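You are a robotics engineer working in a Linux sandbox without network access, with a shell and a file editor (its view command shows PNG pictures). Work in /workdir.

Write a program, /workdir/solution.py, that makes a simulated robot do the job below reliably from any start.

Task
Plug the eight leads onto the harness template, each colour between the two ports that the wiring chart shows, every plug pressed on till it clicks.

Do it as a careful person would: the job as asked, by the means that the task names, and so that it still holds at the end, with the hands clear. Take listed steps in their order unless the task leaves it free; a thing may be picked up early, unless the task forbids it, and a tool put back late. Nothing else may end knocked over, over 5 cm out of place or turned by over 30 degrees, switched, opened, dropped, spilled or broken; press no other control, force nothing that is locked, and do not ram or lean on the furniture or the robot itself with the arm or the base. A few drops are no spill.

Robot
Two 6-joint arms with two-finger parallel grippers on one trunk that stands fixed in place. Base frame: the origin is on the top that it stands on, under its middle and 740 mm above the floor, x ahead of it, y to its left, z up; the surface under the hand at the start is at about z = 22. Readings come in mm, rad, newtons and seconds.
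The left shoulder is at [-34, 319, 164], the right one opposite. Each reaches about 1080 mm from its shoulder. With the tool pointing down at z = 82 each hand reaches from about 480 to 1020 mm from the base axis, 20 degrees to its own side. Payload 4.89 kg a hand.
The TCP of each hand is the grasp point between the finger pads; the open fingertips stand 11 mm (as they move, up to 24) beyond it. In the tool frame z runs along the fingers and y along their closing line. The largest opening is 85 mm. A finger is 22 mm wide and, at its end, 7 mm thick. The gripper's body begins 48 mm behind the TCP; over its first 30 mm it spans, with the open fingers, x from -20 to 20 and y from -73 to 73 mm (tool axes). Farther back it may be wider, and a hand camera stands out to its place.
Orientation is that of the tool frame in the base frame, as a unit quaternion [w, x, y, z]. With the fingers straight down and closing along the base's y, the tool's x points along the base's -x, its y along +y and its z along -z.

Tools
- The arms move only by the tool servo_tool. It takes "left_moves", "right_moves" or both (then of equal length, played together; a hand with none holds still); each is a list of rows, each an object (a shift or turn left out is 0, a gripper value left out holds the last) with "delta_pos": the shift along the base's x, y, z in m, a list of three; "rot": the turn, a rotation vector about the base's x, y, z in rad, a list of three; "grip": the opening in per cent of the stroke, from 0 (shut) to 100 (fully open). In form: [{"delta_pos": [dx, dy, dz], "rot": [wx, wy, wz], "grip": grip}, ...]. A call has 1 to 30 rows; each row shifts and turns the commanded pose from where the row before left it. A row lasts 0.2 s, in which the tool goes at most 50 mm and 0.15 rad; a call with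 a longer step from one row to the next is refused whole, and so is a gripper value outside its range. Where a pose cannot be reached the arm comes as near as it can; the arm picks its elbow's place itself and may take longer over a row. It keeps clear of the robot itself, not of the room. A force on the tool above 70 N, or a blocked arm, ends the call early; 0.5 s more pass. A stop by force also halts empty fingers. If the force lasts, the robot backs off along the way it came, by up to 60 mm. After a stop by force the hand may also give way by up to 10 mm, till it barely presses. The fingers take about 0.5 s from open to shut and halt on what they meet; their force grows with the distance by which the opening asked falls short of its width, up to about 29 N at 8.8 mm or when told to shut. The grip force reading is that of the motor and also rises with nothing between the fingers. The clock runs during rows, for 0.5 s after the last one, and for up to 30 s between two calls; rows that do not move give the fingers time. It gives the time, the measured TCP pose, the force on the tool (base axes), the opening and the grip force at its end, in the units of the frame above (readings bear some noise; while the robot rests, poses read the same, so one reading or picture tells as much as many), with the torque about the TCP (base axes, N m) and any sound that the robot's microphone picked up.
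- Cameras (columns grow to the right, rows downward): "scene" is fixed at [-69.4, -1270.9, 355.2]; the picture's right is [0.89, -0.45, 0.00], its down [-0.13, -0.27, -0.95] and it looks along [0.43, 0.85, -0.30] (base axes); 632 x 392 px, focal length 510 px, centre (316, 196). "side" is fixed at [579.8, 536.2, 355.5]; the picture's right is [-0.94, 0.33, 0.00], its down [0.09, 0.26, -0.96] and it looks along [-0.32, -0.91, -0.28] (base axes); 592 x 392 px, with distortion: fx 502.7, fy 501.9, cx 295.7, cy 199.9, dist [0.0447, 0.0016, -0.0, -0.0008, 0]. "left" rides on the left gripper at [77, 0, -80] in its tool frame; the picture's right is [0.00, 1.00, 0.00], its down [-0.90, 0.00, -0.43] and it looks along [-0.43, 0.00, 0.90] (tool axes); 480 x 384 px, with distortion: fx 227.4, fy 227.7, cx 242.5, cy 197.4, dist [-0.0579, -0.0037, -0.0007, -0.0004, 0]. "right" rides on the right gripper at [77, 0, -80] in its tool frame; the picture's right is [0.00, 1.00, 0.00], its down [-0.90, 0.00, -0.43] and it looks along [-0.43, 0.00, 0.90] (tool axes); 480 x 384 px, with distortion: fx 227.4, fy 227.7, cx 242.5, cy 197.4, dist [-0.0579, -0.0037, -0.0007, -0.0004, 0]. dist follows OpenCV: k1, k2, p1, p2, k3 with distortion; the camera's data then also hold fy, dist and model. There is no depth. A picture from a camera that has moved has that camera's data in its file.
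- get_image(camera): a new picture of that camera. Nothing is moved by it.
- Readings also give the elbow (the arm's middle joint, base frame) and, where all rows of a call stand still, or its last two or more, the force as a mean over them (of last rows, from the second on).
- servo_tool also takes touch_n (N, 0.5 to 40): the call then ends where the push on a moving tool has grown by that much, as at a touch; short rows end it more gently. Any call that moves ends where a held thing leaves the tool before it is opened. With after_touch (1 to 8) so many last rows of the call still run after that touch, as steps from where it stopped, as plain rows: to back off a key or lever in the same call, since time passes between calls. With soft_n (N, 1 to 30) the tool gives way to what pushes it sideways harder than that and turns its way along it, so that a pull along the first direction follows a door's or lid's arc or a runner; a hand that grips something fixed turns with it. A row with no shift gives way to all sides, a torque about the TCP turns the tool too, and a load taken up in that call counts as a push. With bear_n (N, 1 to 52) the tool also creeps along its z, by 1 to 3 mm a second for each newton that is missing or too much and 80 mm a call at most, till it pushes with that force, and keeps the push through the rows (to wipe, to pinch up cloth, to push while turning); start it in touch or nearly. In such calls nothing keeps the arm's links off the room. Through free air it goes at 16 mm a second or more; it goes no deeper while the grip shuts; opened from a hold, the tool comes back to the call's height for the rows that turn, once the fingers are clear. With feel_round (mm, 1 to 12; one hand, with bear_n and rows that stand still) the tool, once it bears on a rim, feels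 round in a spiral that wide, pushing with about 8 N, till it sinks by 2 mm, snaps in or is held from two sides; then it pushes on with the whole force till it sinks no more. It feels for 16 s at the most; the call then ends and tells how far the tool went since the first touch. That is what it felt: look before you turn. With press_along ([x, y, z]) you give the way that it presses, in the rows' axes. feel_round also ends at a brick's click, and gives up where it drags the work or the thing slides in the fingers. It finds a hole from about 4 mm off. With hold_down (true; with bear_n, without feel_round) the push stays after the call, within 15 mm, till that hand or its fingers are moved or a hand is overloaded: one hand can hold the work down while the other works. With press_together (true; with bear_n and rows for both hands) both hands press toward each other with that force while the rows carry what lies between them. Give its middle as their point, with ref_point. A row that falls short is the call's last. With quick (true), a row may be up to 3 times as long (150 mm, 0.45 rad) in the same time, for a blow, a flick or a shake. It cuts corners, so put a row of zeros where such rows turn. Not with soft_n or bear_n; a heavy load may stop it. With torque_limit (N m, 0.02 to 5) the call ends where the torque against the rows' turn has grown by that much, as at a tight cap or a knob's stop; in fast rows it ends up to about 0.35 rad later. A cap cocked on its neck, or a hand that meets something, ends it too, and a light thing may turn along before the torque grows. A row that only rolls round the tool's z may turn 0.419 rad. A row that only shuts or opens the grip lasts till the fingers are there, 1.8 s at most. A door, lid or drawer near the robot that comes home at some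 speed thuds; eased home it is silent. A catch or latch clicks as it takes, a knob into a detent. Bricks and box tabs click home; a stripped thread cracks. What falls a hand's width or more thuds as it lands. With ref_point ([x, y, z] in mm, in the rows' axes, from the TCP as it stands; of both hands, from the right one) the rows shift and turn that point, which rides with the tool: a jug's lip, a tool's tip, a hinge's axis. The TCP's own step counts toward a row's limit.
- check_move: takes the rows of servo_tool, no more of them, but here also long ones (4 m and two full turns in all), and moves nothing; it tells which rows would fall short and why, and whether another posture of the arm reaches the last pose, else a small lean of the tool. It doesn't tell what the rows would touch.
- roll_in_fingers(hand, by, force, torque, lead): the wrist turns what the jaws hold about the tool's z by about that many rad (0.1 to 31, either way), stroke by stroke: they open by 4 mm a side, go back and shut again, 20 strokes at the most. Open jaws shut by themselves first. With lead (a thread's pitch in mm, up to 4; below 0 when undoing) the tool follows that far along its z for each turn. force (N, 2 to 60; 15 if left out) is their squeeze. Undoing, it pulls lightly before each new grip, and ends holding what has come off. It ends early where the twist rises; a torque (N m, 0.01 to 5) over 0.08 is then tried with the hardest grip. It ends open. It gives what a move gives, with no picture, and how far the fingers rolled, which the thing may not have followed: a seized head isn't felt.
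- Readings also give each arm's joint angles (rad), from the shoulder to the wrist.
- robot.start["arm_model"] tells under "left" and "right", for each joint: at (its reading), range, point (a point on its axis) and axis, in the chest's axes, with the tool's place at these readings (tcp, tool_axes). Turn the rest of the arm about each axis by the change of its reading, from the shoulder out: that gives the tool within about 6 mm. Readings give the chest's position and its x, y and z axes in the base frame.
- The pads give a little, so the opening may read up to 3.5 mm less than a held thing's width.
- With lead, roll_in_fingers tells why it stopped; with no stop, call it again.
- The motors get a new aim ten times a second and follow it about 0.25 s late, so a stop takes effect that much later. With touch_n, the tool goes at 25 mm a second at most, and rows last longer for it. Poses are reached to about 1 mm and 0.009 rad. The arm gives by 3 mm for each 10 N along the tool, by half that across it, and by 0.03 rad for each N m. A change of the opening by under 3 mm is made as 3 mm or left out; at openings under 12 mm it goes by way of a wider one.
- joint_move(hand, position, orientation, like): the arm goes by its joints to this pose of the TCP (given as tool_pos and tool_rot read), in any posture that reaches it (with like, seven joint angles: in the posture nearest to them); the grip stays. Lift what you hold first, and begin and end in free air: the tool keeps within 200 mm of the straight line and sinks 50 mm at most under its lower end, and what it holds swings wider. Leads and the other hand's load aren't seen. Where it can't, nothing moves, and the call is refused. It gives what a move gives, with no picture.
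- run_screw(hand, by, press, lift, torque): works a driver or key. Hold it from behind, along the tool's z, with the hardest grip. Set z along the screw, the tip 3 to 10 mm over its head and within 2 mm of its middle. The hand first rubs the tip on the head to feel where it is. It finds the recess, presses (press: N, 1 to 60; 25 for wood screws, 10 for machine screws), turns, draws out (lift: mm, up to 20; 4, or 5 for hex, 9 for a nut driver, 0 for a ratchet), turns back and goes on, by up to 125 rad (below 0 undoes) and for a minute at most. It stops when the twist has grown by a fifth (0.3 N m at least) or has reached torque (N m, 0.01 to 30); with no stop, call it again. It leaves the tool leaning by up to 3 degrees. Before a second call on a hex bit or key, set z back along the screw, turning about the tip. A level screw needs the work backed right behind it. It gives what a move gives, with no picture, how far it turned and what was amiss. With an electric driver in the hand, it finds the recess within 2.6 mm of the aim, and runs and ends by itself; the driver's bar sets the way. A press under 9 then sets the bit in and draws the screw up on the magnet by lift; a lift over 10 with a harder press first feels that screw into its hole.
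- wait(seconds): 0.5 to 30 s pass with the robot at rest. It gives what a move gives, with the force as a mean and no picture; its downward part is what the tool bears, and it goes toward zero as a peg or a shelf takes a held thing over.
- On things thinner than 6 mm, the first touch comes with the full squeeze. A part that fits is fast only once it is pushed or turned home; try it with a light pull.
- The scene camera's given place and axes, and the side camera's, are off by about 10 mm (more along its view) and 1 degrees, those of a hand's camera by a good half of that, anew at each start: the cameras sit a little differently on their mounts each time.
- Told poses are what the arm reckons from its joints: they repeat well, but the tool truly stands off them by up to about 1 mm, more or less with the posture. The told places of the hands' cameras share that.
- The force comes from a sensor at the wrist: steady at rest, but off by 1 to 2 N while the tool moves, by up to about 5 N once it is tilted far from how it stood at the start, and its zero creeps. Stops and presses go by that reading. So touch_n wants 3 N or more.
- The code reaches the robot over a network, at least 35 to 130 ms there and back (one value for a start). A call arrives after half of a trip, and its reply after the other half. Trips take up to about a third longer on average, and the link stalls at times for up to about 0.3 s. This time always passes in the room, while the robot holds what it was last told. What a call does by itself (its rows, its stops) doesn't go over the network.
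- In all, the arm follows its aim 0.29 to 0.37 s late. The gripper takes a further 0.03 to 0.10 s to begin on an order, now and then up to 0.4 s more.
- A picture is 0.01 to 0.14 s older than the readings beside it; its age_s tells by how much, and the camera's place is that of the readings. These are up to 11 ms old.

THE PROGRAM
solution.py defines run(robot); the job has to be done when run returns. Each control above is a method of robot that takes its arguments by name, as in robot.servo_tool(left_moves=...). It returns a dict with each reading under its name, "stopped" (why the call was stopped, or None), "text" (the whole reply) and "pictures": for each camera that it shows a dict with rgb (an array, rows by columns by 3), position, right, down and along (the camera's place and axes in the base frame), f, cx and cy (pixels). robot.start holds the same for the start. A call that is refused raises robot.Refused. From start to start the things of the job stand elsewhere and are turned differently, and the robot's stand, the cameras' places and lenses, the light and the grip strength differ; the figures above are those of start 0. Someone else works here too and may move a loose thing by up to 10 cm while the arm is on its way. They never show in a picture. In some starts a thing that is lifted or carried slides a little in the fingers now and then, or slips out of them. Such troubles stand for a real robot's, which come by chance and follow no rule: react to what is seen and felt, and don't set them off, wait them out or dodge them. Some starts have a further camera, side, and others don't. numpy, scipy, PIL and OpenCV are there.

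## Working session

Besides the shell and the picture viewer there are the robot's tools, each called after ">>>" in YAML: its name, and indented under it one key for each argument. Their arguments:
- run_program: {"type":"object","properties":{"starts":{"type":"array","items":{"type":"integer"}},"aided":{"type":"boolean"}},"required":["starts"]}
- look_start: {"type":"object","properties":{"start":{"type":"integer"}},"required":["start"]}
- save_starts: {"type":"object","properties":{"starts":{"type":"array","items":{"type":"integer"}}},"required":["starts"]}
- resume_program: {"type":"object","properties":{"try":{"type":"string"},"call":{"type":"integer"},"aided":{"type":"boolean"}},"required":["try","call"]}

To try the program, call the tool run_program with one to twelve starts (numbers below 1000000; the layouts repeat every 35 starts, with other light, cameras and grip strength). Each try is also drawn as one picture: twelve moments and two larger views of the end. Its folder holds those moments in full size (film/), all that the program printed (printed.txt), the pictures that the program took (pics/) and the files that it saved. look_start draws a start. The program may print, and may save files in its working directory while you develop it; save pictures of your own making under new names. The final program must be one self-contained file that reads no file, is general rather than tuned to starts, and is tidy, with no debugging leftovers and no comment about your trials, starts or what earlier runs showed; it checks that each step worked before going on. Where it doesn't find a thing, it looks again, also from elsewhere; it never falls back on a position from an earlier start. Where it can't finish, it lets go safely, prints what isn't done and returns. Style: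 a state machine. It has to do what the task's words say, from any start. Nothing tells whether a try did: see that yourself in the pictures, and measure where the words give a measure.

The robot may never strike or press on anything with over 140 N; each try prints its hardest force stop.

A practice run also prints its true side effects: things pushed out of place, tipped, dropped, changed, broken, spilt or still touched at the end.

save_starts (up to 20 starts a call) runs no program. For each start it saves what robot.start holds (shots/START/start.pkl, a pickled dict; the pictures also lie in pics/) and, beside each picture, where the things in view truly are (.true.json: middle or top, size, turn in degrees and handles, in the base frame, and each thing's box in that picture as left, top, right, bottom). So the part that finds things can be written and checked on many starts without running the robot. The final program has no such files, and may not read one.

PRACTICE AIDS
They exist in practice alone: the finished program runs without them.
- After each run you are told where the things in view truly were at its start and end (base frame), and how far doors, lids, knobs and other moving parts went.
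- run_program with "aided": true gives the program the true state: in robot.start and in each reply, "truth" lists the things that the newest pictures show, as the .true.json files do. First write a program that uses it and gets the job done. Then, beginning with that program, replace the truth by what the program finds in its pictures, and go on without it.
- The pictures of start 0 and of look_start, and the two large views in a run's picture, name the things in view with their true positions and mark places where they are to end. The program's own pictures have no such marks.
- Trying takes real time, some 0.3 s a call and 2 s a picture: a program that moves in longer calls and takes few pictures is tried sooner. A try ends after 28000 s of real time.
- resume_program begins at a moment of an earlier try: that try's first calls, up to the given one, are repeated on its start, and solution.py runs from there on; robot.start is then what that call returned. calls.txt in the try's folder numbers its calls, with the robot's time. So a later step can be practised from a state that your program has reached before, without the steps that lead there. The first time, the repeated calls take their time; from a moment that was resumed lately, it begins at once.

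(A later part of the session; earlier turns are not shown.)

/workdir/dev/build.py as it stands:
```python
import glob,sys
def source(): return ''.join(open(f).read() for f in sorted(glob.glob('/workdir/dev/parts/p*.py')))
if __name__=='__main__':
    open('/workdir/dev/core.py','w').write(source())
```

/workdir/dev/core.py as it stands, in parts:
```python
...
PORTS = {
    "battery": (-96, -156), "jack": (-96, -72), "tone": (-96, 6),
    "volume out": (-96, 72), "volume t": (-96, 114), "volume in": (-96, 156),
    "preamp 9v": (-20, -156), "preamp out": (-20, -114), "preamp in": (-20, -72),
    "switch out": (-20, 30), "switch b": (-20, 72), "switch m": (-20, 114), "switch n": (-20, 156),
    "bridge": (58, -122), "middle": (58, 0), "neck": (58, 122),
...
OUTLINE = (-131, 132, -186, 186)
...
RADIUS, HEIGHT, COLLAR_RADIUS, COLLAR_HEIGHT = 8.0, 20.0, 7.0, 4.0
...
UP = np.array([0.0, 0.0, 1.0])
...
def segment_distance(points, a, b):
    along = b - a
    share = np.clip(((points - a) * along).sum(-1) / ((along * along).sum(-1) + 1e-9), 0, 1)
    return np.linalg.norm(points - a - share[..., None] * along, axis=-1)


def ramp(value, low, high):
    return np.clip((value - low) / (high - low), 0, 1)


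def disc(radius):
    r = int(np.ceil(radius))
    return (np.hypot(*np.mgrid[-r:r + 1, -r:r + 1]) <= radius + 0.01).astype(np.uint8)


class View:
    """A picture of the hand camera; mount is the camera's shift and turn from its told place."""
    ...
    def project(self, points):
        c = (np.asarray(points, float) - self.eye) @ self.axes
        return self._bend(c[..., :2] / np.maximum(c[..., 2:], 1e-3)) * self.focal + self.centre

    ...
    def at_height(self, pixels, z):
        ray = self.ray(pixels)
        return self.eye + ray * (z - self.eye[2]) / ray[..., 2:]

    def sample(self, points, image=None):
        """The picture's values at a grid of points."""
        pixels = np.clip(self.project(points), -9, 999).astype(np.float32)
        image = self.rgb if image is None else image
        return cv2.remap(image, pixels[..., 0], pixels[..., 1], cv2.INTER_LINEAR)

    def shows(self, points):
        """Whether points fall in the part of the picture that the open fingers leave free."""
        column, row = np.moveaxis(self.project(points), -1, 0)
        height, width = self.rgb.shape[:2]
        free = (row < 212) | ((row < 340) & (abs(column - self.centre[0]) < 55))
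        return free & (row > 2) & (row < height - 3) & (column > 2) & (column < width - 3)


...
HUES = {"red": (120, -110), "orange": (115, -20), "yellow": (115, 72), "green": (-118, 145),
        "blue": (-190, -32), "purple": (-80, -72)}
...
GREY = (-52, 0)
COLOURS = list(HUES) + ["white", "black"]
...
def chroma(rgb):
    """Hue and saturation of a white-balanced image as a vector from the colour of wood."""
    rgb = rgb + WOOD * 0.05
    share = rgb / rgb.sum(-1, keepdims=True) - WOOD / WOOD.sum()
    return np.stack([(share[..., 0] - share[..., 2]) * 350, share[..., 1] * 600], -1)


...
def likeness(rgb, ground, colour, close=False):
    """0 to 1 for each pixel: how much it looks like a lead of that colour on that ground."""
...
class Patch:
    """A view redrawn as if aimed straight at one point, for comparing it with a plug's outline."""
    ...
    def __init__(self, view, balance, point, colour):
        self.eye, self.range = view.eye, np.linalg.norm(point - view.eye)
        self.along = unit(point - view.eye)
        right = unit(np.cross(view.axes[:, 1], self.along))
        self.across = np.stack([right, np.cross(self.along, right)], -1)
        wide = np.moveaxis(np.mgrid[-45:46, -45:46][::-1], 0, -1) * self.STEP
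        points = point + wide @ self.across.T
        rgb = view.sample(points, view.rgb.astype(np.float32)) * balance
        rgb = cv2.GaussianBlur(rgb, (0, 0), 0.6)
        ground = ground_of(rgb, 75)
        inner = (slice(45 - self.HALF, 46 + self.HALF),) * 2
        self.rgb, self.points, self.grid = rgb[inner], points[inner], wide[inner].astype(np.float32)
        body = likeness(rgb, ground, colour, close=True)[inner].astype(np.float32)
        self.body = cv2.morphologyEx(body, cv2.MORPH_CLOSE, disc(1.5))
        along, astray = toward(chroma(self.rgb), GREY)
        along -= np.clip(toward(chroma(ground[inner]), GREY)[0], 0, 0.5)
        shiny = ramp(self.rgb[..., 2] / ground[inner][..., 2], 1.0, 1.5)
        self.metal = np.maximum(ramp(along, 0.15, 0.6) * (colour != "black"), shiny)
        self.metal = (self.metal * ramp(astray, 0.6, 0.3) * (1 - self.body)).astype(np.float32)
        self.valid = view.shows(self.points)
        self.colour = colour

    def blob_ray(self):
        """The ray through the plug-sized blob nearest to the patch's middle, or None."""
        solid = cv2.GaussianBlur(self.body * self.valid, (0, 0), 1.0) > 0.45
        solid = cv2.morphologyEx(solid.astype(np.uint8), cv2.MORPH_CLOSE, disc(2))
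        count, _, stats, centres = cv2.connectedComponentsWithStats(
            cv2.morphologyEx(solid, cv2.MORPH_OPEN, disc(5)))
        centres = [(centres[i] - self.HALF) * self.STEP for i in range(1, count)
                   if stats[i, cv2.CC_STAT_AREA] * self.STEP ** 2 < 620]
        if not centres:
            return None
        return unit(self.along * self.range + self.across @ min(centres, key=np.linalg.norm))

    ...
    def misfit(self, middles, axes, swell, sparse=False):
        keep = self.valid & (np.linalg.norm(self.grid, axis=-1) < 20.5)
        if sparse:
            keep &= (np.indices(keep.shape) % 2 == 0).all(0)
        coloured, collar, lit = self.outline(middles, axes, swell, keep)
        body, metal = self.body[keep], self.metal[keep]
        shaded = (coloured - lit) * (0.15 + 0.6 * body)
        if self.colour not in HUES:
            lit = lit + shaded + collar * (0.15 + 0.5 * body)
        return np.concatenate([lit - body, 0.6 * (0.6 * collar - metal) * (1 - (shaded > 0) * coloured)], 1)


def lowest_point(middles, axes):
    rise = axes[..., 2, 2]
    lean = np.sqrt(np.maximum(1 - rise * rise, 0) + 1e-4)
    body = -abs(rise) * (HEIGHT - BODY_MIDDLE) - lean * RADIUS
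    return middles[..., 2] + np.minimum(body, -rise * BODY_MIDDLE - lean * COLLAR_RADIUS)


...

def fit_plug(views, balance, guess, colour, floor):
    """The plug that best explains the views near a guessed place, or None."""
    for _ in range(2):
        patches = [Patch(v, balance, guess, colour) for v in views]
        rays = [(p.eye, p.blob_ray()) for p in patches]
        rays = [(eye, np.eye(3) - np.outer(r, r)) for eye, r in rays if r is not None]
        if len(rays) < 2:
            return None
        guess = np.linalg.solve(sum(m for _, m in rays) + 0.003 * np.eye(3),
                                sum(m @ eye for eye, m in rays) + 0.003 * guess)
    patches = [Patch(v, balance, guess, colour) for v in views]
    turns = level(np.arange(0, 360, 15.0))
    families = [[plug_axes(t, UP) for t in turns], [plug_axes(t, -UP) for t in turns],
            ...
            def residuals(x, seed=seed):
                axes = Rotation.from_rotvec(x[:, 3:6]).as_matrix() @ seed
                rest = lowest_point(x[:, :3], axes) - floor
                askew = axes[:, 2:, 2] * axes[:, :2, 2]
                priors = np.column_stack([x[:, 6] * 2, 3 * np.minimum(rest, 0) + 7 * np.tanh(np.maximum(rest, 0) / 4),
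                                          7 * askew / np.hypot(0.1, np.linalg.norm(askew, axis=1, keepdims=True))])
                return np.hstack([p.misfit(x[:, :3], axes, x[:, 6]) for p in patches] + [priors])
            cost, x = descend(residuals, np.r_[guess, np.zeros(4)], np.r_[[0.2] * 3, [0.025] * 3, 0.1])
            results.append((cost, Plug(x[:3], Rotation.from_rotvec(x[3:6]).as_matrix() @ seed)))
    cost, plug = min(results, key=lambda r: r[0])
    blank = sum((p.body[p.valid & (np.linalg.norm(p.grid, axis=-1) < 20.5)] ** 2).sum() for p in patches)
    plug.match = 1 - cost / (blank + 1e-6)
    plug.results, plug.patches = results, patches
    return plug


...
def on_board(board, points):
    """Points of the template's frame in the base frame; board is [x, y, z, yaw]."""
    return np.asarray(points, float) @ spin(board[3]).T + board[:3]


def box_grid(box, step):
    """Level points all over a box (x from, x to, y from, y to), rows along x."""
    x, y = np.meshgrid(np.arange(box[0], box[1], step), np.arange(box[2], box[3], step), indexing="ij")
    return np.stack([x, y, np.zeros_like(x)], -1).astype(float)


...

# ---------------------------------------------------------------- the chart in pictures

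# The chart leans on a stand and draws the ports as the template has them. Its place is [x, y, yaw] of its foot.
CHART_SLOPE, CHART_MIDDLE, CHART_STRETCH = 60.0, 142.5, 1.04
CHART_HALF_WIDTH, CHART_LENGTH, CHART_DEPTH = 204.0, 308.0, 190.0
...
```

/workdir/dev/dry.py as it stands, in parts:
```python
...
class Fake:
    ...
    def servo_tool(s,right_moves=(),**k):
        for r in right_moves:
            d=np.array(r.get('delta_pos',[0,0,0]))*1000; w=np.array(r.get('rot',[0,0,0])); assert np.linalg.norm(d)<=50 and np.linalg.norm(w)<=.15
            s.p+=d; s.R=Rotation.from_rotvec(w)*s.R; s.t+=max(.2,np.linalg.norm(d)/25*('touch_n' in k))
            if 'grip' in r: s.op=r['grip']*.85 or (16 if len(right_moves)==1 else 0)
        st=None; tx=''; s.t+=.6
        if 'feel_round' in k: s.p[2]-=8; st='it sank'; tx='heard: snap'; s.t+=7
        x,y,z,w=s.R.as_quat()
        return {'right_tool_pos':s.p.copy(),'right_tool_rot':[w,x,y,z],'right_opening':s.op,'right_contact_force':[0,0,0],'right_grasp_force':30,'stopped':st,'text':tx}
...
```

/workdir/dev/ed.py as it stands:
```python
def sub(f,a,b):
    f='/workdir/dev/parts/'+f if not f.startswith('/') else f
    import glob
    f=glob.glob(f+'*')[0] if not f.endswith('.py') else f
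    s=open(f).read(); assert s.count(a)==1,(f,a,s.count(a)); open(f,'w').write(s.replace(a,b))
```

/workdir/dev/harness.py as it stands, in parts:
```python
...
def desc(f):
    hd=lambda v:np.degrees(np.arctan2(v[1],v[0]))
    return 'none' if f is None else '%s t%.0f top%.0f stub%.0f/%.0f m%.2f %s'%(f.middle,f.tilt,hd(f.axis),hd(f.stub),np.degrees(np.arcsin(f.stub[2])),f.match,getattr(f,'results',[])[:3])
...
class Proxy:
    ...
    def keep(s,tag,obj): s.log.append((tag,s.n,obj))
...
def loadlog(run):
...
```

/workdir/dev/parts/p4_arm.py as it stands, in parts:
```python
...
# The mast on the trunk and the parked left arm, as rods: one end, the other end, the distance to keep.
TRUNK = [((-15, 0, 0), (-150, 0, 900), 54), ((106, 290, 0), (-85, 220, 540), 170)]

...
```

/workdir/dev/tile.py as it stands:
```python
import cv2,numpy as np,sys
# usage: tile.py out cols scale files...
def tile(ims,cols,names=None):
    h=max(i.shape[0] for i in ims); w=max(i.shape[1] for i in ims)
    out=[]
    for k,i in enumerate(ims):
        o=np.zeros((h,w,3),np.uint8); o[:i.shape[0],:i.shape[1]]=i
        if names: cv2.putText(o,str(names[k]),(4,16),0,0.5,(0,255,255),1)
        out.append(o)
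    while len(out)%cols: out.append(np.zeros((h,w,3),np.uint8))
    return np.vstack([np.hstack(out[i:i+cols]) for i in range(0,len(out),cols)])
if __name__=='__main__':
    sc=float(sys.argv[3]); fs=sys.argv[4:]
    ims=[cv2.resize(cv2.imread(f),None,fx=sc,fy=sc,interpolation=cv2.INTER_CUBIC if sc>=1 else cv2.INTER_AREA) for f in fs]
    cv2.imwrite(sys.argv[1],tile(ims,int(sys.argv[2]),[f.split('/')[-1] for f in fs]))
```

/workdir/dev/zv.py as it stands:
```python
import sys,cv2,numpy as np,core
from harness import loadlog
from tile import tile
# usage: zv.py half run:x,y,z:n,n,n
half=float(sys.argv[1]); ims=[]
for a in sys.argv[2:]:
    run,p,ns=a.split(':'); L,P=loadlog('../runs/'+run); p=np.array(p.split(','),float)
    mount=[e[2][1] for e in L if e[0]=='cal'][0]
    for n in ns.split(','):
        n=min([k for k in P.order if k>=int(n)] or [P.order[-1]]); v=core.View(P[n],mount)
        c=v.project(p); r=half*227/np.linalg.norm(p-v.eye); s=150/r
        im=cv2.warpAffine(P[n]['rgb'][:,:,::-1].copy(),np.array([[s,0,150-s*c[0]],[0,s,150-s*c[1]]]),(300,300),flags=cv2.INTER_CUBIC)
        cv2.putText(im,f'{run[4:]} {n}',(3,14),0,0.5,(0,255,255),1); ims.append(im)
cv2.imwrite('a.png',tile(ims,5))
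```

```bash
cd /workdir/dev; sed -i 's/(-85, 220, 540), 170)/(-85, 220, 540), 135)/' parts/p4_arm.py; python build.py; for s in 2 3; do grep -n "exam yellow\|exam red\|plan yellow\|plan red" ../runs/015_start$s/trace.txt | cut -c1-220; done; python - <<'E'
from harness import loadlog
for s in (2,3):
    L,P=loadlog(f'../runs/015_start{s}')
    for e in L:
        if e[0]=='exam' and e[2][0] in('yellow','red'): print(s,e[2][0],e[2][1].round(),e[2][2])
E
grep -n -A12 "== LOCATE yellow" ../runs/015_start3/trace.txt | sed -n 14,30p | cut -c1-120
```

```text
72:# exam red [ 182.9 -244.6   11. ] [ 183.4 -244.2   11.3] t0 top106 stub71/-0 m0.94 [(97, 0), (346, 89), (380, 89)]
73:# plan red grasp [ 180.4 -252.5    7.4   70.6   15. ] op 30.0 beta 15.0 stub 0.0 cost 0.55 port preamp 9v yaw -77.99 astray 0.0 cost 0.97 spot [ 328.2 -697.7    0. ]
122:# exam red [ 322.  -700.8   11. ] [ 322.9 -700.7   11.6] t0 top-139 stub35/0 m0.95 [(71, 0), (264, 91), (333, 89)]
123:# plan red grasp [ 330.  -698.8    7.4   14.7  -15.1] op 30.0 beta -15.0 stub 20.0 cost 1.17 port battery yaw -162.09 astray -40.0 cost 2.56 spot None
1064:# exam yellow [ 275.4 -806.6   11. ] [ 275.9 -805.6    8. ] t91 top-169 stub-79/10 m0.75 [(498, 91), (593, 1), (597, 91)]
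1071:# exam yellow [ 166.6 -781.9   11. ] [ 167.7 -782.2   11.4] t0 top-151 stub61/0 m0.95 [(84, 0), (302, 90), (385, 88)]
1072:# plan yellow grasp [ 167.7 -782.2    4.9   60.8   -0.1] op 30.0 beta 0.0 stub -0.0 cost 0.2 port switch m yaw 17.69 astray -12.0 cost 0.9 spot [465.1 -88.2   0. ]
1130:# exam yellow [ 430.2 -147.6   11. ] [ 433.1 -156.5    9.5] t171 top126 stub-75/-9 m0.48 [(667, 171), (934, 90), (949, 89)]
1131:# plan yellow grasp [ 433.1 -156.5    3.2  105.5    0. ] op 36.0 beta 55 stub -180.55 cost 0.0
69:# exam red [ 358.  -177.3   11. ] [ 358.  -177.    11.6] t0 top-93 stub164/0 m0.90 [(143, 0), (303, 91), (337, 90)]
70:# plan red grasp [ 358.  -177.     4.6  164.2   -0.1] op 24.0 beta -0.0 stub -0.0 cost 2.88 port preamp 9v yaw -90.14 astray -12.0 cost 3.97 spot [ 436.  -676.7    0. ]
236:# exam yellow [ 192.6 -812.8   11. ] [ 192.4 -813.2   11.7] t0 top-97 stub79/0 m0.95 [(77, 0), (280, 89), (296, 89)]
237:# plan yellow grasp [ 192.4 -813.2    4.7 -101.1    0.5] op 30.0 beta 0.0 stub 180.0 cost 0.1 port switch m yaw -162.46 astray -12.0 cost 0.75 spot [454.5 -82.5   0. ]
666:# exam red [ 220.5 -268.2   11. ] [ 221.4 -268.1   11.8] t0 top47 stub91/-0 m0.92 [(117, 0), (300, 90), (358, 89)]
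673:# exam red [ 361.4 -182.2   11. ] [ 359.8 -182.4   12. ] t1 top-39 stub176/1 m0.49 [(588, 1), (668, 89), (755, 90)]
674:# plan red grasp [ 222.3 -268.    15.2    1.4   15.2] op 36.0 beta 15.0 stub 90.0 cost 5.73
702:# exam red [ 326.2 -183.4   11. ] [ 326.  -182.8   11.7] t0 top-119 stub133/0 m0.87 [(182, 0), (376, 92), (385, 89)]
703:# plan red grasp [ 322.5 -174.6    7.4  -67.2   15.2] op 30.0 beta 15.0 stub -160.0 cost 2.84 port preamp 9v yaw 81.86 astray -0.0 cost 3.68 spot [ 436.  -676.7    0. ]
760:# exam red [ 423.2 -673.3   11. ] [ 431.5 -671.1    9. ] t178 top-25 stub105/-2 m0.60 [(311, 178), (1002, 90), (1062, 90)]
761:# plan red grasp [ 431.5 -671.1    3.2  -84.7    0. ] op 36.0 beta 55 stub 189.85 cost 0.12
799:# exam red [ 409.9 -698.9   11. ] [ 418.  -696.7    8.8] t178 top-108 stub82/-2 m0.65 [(320, 178), (1161, 90), (1177, 90)]
800:# plan red grasp [ 418.  -696.7    3.2 -108.2    0. ] op 36.0 beta 55 stub 189.79 cost 0.12
838:# exam red [ 410.7 -705.2   11. ] [ 416.5 -703.5    9.6] t168 top-142 stub-87/7 m0.33 [(559, 168), (1143, 90), (1152, 90)]
2 red [ 183. -245.   11.] [59, 61, 63]
2 red [ 322. -701.   11.] [90, 92, 94]
2 yellow [ 275. -807.   11.] [680, 682, 684]
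2 yellow [ 167. -782.   11.] [686, 688, 690]
2 yellow [ 430. -148.   11.] [728, 730, 732]
3 red [ 358. -177.   11.] [57, 59, 61]
3 yellow [ 193. -813.   11.] [163, 165, 167]
3 red [ 221. -268.   11.] [450, 452, 454]
3 red [ 361. -182.   11.] [456, 458, 460]
3 red [ 326. -183.   11.] [474, 476, 478]
3 red [ 423. -673.   11.] [515, 517, 519]
3 red [ 410. -699.   11.] [543, 545, 547]
3 red [ 411. -705.   11.] [571, 573, 575]
--
272:# == LOCATE yellow
273-188 351.1 6  [415.4, -138.4, 113.1] F [0.2, -0.7, -0.5] M [0.1, 0.01, 0.01] op 85.0 0.1  
274-189 pic
275-190 355.5 17  [574.3, -60.5, 174.3] F [-1.4, 0.2, -0.6] M [0.01, -0.19, 0.0] op 85.0 0.0  
276-191 pic
277-192 357.3 5  [424.3, -70.6, 173.3] F [-0.7, 0.4, -0.6] M [-0.03, -0.09, 0.01] op 85.0 0.0  
278-193 pic
279-194 359.1 5  [275.0, -69.6, 173.1] F [-1.0, 0.8, -0.6] M [-0.07, -0.14, 0.03] op 85.0 0.0  
280-195 pic
281-196 361.5 8  [387.4, -383.9, 174.2] F [-1.3, 1.1, -0.7] M [-0.13, -0.17, 0.02] op 85.0 0.0  
282-197 pic
283-198 364.2 9  [272.6, -700.1, 173.7] F [-1.0, 1.3, -1.0] M [-0.15, -0.11, 0.04] op 85.0 0.1  
284-199 pic
--
297:# == LOCATE yellow
298-207 375.6 15  [573.6, -61.0, 173.9] F [-1.4, 0.3, -0.6] M [-0.02, -0.18, 0.0] op 85.0 0.1  
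```

```bash
cd /workdir/dev; python zv.py 45 015_start2:433,-156,10:728,730,732 015_start3:431,-671,10:515,517,519,571,573,575 015_start3:440,-130,10:189
```

```text
(no output)
```

View /workdir/dev/a.png

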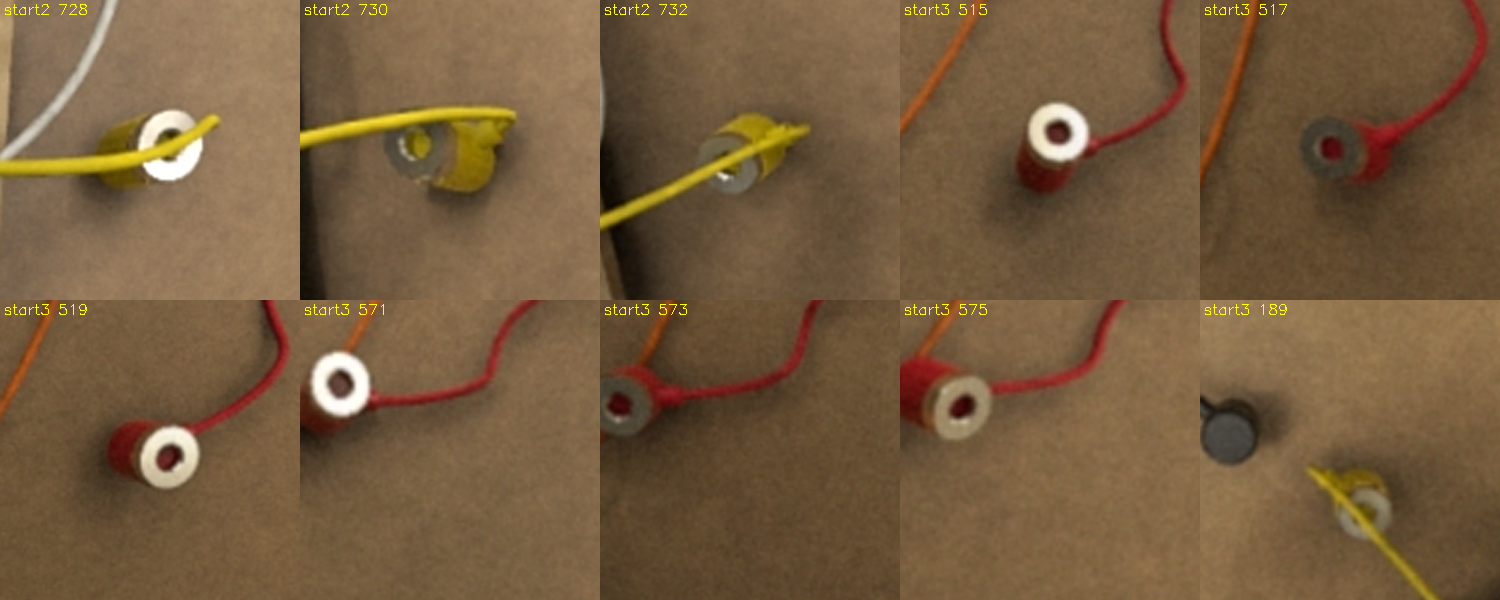

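```bash
cd /workdir/dev; cat > f2.py <<'E'
from ed import sub
sub('p2','''    def blob_ray(self):
        """The ray through the plug-sized blob nearest to the patch's middle, or None."""
        solid = cv2.GaussianBlur(self.body * self.valid, (0, 0), 1.0) > 0.45
''','''    def blob_ray(self, with_metal):
        """The ray through the plug-sized blob nearest to the patch's middle, or None."""
        solid = cv2.GaussianBlur((self.body + with_metal * self.metal) * self.valid, (0, 0), 1.0) > 0.45
''')
sub('p2','''def fit_plug(views, balance, guess, colour, floor):
    """The plug that best explains the views near a guessed place, or None."""
    for _ in range(2):
        patches = [Patch(v, balance, guess, colour) for v in views]
        rays = [(p.eye, p.blob_ray()) for p in patches]''','''def fit_plug(views, balance, guess, colour, with_metal):
    """The plug on the bench that best explains the views near a guessed place, or None."""
    for _ in range(2):
        patches = [Patch(v, balance, guess, colour) for v in views]
        rays = [(p.eye, p.blob_ray(with_metal)) for p in patches]''')
sub('p2','''rest = lowest_point(x[:, :3], axes) - floor''','''rest = lowest_point(x[:, :3], axes)''')
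sub('p2','''    blank = sum((p.body[p.valid & (np.linalg.norm(p.grid, axis=-1) < 20.5)] ** 2).sum() for p in patches)
    plug.match = 1 - cost / (blank + 1e-6)
    plug.results, plug.patches = results, patches
''','''    blank = sum((p.body ** 2 + (0.6 * p.metal) ** 2)[p.near].sum() for p in patches)
    plug.match = 1 - cost / (blank + 1e-6)
    plug.results, plug.patches = results, patches  #D
''')
sub('p2','''        self.valid = view.shows(self.points)
''','''        self.valid = view.shows(self.points)
        self.near = self.valid & (np.linalg.norm(self.grid, axis=-1) < 20.5)
''')
sub('p2','''        keep = self.valid & (np.linalg.norm(self.grid, axis=-1) < 20.5)
        if sparse:
            keep &= (np.indices(keep.shape) % 2 == 0).all(0)
''','''        keep = self.near & (np.indices(self.near.shape) % 2 == 0).all(0) if sparse else self.near
''')
E
python f2.py; python build.py; cat > t21.py <<'E'
import numpy as np,core,cv2
from core import *
from harness import loadlog,desc
np.set_printoptions(suppress=True,precision=1,linewidth=200)
for s,c,p,ns in ((2,'yellow',(430,-148,11),(728,730,732)),(3,'red',(423,-673,11),(515,517,519)),(3,'red',(410,-699,11),(543,545,547)),(3,'red',(411,-705,11),(571,573,575)),(3,'red',(361,-182,11),(456,458,460)),(2,'yellow',(275,-807,11),(680,682,684))):
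    L,P=loadlog(f'../runs/015_start{s}'); board,mount,bal=[e[2] for e in L if e[0]=='cal'][0]
    views=[View(P[n],mount) for n in ns]
    for wm in (0,1):
        f=fit_plug(views,bal,np.array(p,float),c,wm)
        if f: f.results=[(round(r[0]),round(r[1].tilt)) for r in sorted(f.results,key=lambda r:r[0])]
        print(s,c,wm,desc(f))
    print('   truth',[t.get('middle',t.get('centre')) for t in P[ns[0]]['truth'] if t['name']==c+' plug'])
E
python t21.py
cat > t22.py <<'E'
import numpy as np,core,cv2,sys
from core import *
from harness import loadlog
from tile import tile
ims=[]
for s in (13,18,0):
    L,P=loadlog(f'../runs/015_start{s}'); B=[e[2] for e in L if e[0]=='board']
    ref=B[0][1]; last=B[-1][1]
    for k in (0,3):
        a=cv2.GaussianBlur(P[ref[k]]['rgb'].astype(np.float32),(0,0),1); b=cv2.GaussianBlur(P[last[k]]['rgb'].astype(np.float32),(0,0),1)
        print(s,k,np.median(b/a,(0,1)).round(2),(np.array(P[ref[k]]['position'])-P[last[k]]['position']).round(1))
        d=np.linalg.norm(np.log((b+12)/(a+12)),axis=-1)
        ims+= [P[last[k]]['rgb'][:230,:,::-1].copy(),cv2.cvtColor(np.clip(d*255,0,255).astype(np.uint8)[:230],cv2.COLOR_GRAY2BGR)]
cv2.imwrite('a.png',np.vstack([np.hstack(ims[i:i+4]) for i in range(0,12,4)]))
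E
python t22.py
```

```text
2 yellow 0 [ 433.1 -156.6    9.6] t170 top128 stub-75/-9 m0.53 [(672, 170), (852, 90), (912, 90)]
2 yellow 1 [ 433.5 -157.4    9.5] t176 top144 stub116/3 m0.57 [(565, 176), (794, 90), (872, 89)]
   truth [[354.0, -270.0, 37.0], [433.0, -157.0, 10.0]]
3 red 0 none
3 red 1 [ 431.4 -671.     9. ] t178 top-20 stub105/-1 m0.70 [(261, 178), (841, 90), (851, 90)]
   truth []
3 red 0 [ 418.  -696.7    8.8] t178 top-107 stub81/-2 m0.72 [(322, 178), (1116, 90), (1166, 90)]
3 red 1 [ 418.  -696.6    9.2] t179 top-109 stub81/-1 m0.72 [(266, 179), (912, 90), (926, 90)]
   truth []
3 red 0 [ 416.4 -703.4    9.6] t168 top-142 stub-89/7 m0.49 [(560, 168), (1149, 90), (1156, 90)]
3 red 1 [ 416.6 -703.5   10. ] t168 top-141 stub93/-7 m0.66 [(324, 168), (982, 90), (1011, 90)]
   truth []
3 red 0 [ 359.8 -182.4   12. ] t1 top-41 stub176/1 m0.56 [(587, 1), (662, 89), (754, 90)]
3 red 1 [ 359.9 -182.4   12. ] t1 top-38 stub176/1 m0.57 [(598, 1), (675, 89), (679, 89)]
   truth []
2 yellow 0 [ 275.9 -805.6    8. ] t91 top-168 stub-79/10 m0.75 [(498, 91), (592, 1), (595, 91)]
2 yellow 1 [ 276.  -805.6    8. ] t91 top-171 stub-81/12 m0.75 [(510, 91), (521, 91), (612, 1)]
   truth [[169.0, -781.0, 10.0], [277.0, -809.0, 8.0]]
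13 0 [1. 1. 1.] [0.3 0.4 0.1]
13 3 [0.9 0.9 0.9] [-0.4 -0.8 -0.3]
18 0 [0.9 0.9 0.9] [ 1.3  0.8 -0.3]
18 3 [0.9 0.9 0.9] [-0.4  0.4 -2.1]
0 0 [1. 1. 1.] [-1.2  0.   0.4]
0 3 [1. 1. 1.] [-0.3  0.  -0.3]
```

View /workdir/dev/a.png

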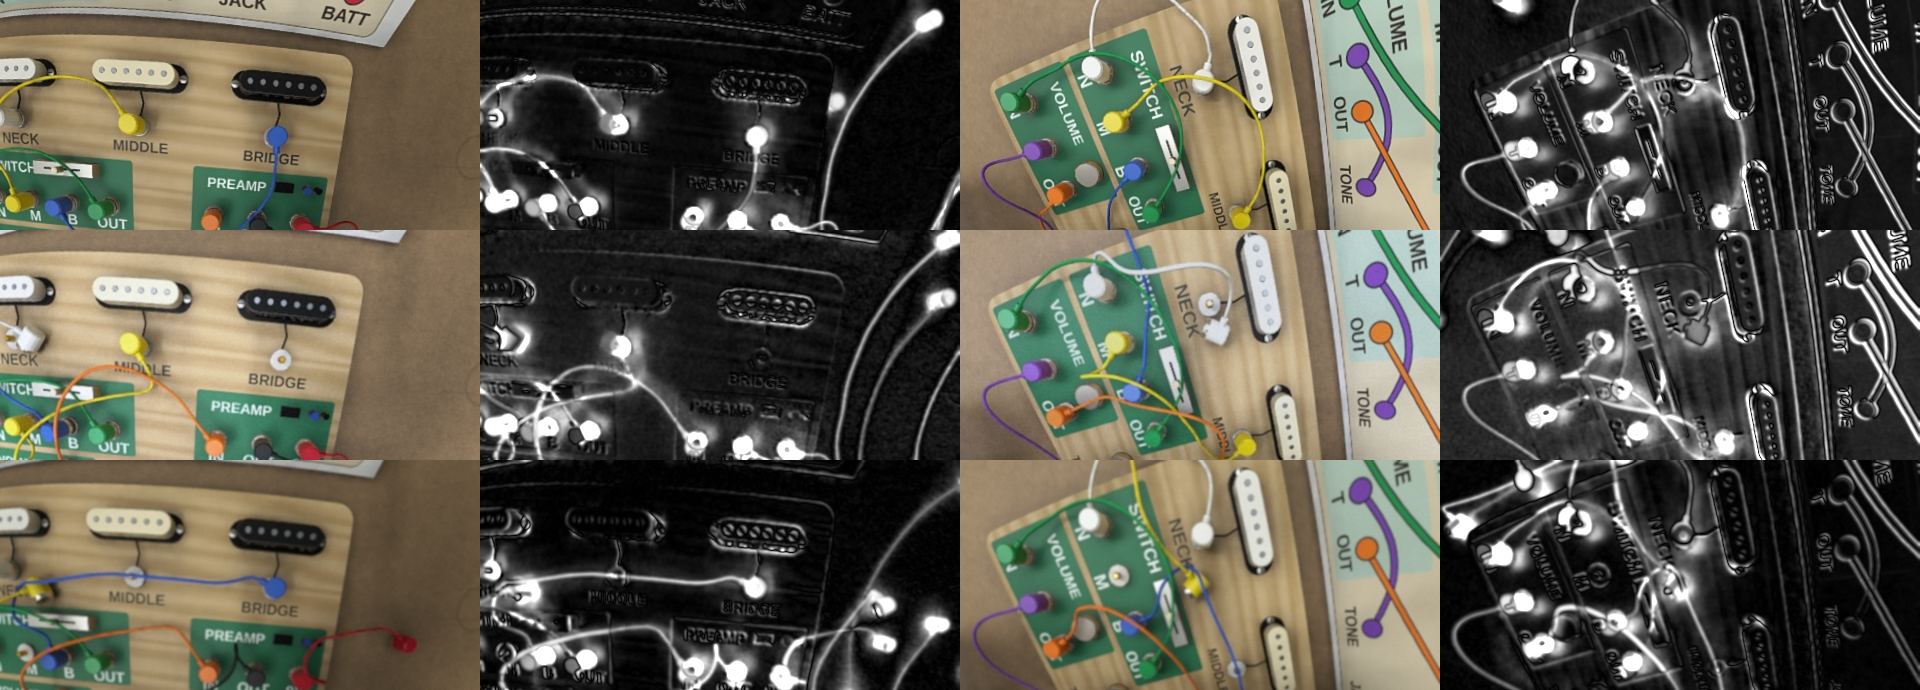

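```bash
cd /workdir/dev; cat > f3.py <<'E'
from ed import sub
sub('p3','''

# ---------------------------------------------------------------- the chart in pictures
''','''

def newly_coloured(now, before, colour):
    """0 to 1 for each pixel: how much it looks like a lead of that colour that the empty template lacked."""
    tint, changed = chroma(now), ramp(np.linalg.norm(np.log((now + 12) / (before + 12)), axis=-1), 0.15, 0.35)
    if colour == "green":
        was_green = likeness(before, before, colour)
        return changed * likeness(now, now, colour) * np.maximum(1 - was_green, now[..., 1] > 1.12 * before[..., 1])
    if colour in HUES:
        return changed * likeness(now, now, colour)
    grey = ramp(np.linalg.norm(tint - np.array(GREY), axis=-1), 50, 30)
    return changed * grey * (ramp(now[..., 1], 90, 130) if colour == "white" else ramp(now[..., 1], 125, 95))


def find_stray(views, references, balance, board, colour, seated):
    """The place of a plug of that colour that lies on the template, or None; seated plugs' feet are given."""
    box = np.array(OUTLINE) + [-10, 10, -10, 10]
    best = 0.6, None
    for height in np.arange(6, 34, 3.0):
        grid = on_board(board, box_grid(box, 1.5) + UP * height)
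        votes, shown = [], []
        for view, reference in zip(views, references):
            now, before = (cv2.GaussianBlur(v.sample(grid) * balance, (0, 0), 0.7) for v in (view, reference))
            vote = newly_coloured(now, before, colour).astype(np.float32)
            vote = cv2.morphologyEx(cv2.morphologyEx(vote, cv2.MORPH_CLOSE, disc(1)), cv2.MORPH_OPEN, disc(2))
            free = view.shows(grid)
            for foot in seated:
                ends = view.at_height(view.project(foot + np.outer((0, HEIGHT), UP)), grid[0, 0, 2])
                free &= segment_distance(grid, *ends) > RADIUS + 1
            votes.append(cv2.GaussianBlur(vote * free, (0, 0), 2.5))
            shown.append(cv2.GaussianBlur(free.astype(np.float32), (0, 0), 2.5))
        score = np.sum(votes, 0) / (np.sum(shown, 0) + 0.4)
        if score.max() > best[0]:
            best = score.max(), grid[np.unravel_index(score.argmax(), score.shape)]
    return best


# ---------------------------------------------------------------- the chart in pictures
''')
E
python f3.py; python build.py; cat > t23.py <<'E'
import numpy as np,core,cv2,sys,re,time
from core import *
from harness import loadlog
np.set_printoptions(suppress=True,precision=1,linewidth=200)
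src=open('core.py').read().replace('best = 0.6, None','best = 0.0, None'); exec(src)
for s in (13,18,0,12,2,3):
    L,P=loadlog(f'../runs/015_start{s}'); B=[e for e in L if e[0]=='board']; board,mount,bal=[e[2] for e in L if e[0]=='cal'][0]
    n=B[-1][1]; seated=[]; k=0; port=None
    for l in open(f'../runs/015_start{s}/trace.txt'):
        if l[0]!='#': k=int(l.split()[0]) if l.split()[0].isdigit() else k
        if k>n: break
        m=re.match(r'# plan (\w+).* port (.*) yaw',l)
        if m: c,port=m[1],m[2]
        if 'heard: snap' in l and (c,port) not in seated: seated.append((c,port))
    foot=lambda p:on_board(board,[*PORTS[p],4])
    refs=[View(P[i],mount) for i in B[0][2][1]]; views=[View(P[i],mount) for i in B[-1][2][1]]
    out=[];out2=[]
    for c in COLOURS:
        t=time.process_time()
        sc,p=find_stray(views,refs,bal,board,c,[foot(p) for _,p in seated]); out.append(f'{c}:{sc:.2f}'+(str(p) if sc>.4 else ''))
        own=[p for cc,p in seated if cc==c]
        if own:
            sc,p=find_stray(views,refs,bal,board,c,[foot(p) for _,p in seated if p!=own[s%len(own)]]); out2.append(f'{c}:{sc:.2f}{p-foot(own[s%len(own)])-12*UP}')
    print(s,len(seated),*out); print('    ',*out2); print('     truth',[(t['name'][:3],t['middle']) for t in P[B[-1][2][1][-1]]['truth'] if t['name'] in('white plug','yellow plug')] if s in(18,0) else time.process_time()-t)
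E
python t23.py
```

```text
13 16 red:0.22 orange:0.25 yellow:0.39 green:0.19 blue:0.51[ 302.2 -540.7   37.7] purple:0.40 white:0.30 black:0.48[ 288.5 -387.7   28.7]
     red:0.84[-1.5 -2.5 -4. ] orange:0.84[-1.5 -1.  -1. ] yellow:0.80[ 0.5 -1.  -4. ] green:0.79[ 0.5 -1.  -4. ] blue:0.85[-1. -1.  2.] purple:0.81[-1.5 -1.   2. ] white:0.55[-2.5 -3.  -4. ] black:0.79[-1.5 -1.   5. ]
     truth 5.496251383999997
18 13 red:0.21 orange:0.12 yellow:0.28 green:0.19 blue:0.76[ 351.7 -311.2   49.2] purple:0.31 white:0.85[ 431.2 -285.7   34.2] black:0.54[ 341.1 -536.2   28.2]
     red:0.76[ 0.5 -2.5 -7. ] orange:0.77[1.5 0.5 2. ] yellow:0.37[-1. -1. -7.] green:0.58[ 0.   0.5 -4. ] purple:0.79[-1.5  0.5 -1. ] white:0.85[ 78.5 -56.5  -4. ] black:0.84[ 0.5 -1.   5. ]Traceback (most recent call last):
  File "/workdir/dev/t23.py", line 24, in <module>
    print(s,len(seated),*out); print('    ',*out2); print('     truth',[(t['name'][:3],t['middle']) for t in P[B[-1][2][1][-1]]['truth'] if t['name'] in('white plug','yellow plug')] if s in(18,0) else time.process_time()-t)
                                                                                       ~^^^^^^^^^^
KeyError: 'middle'
```

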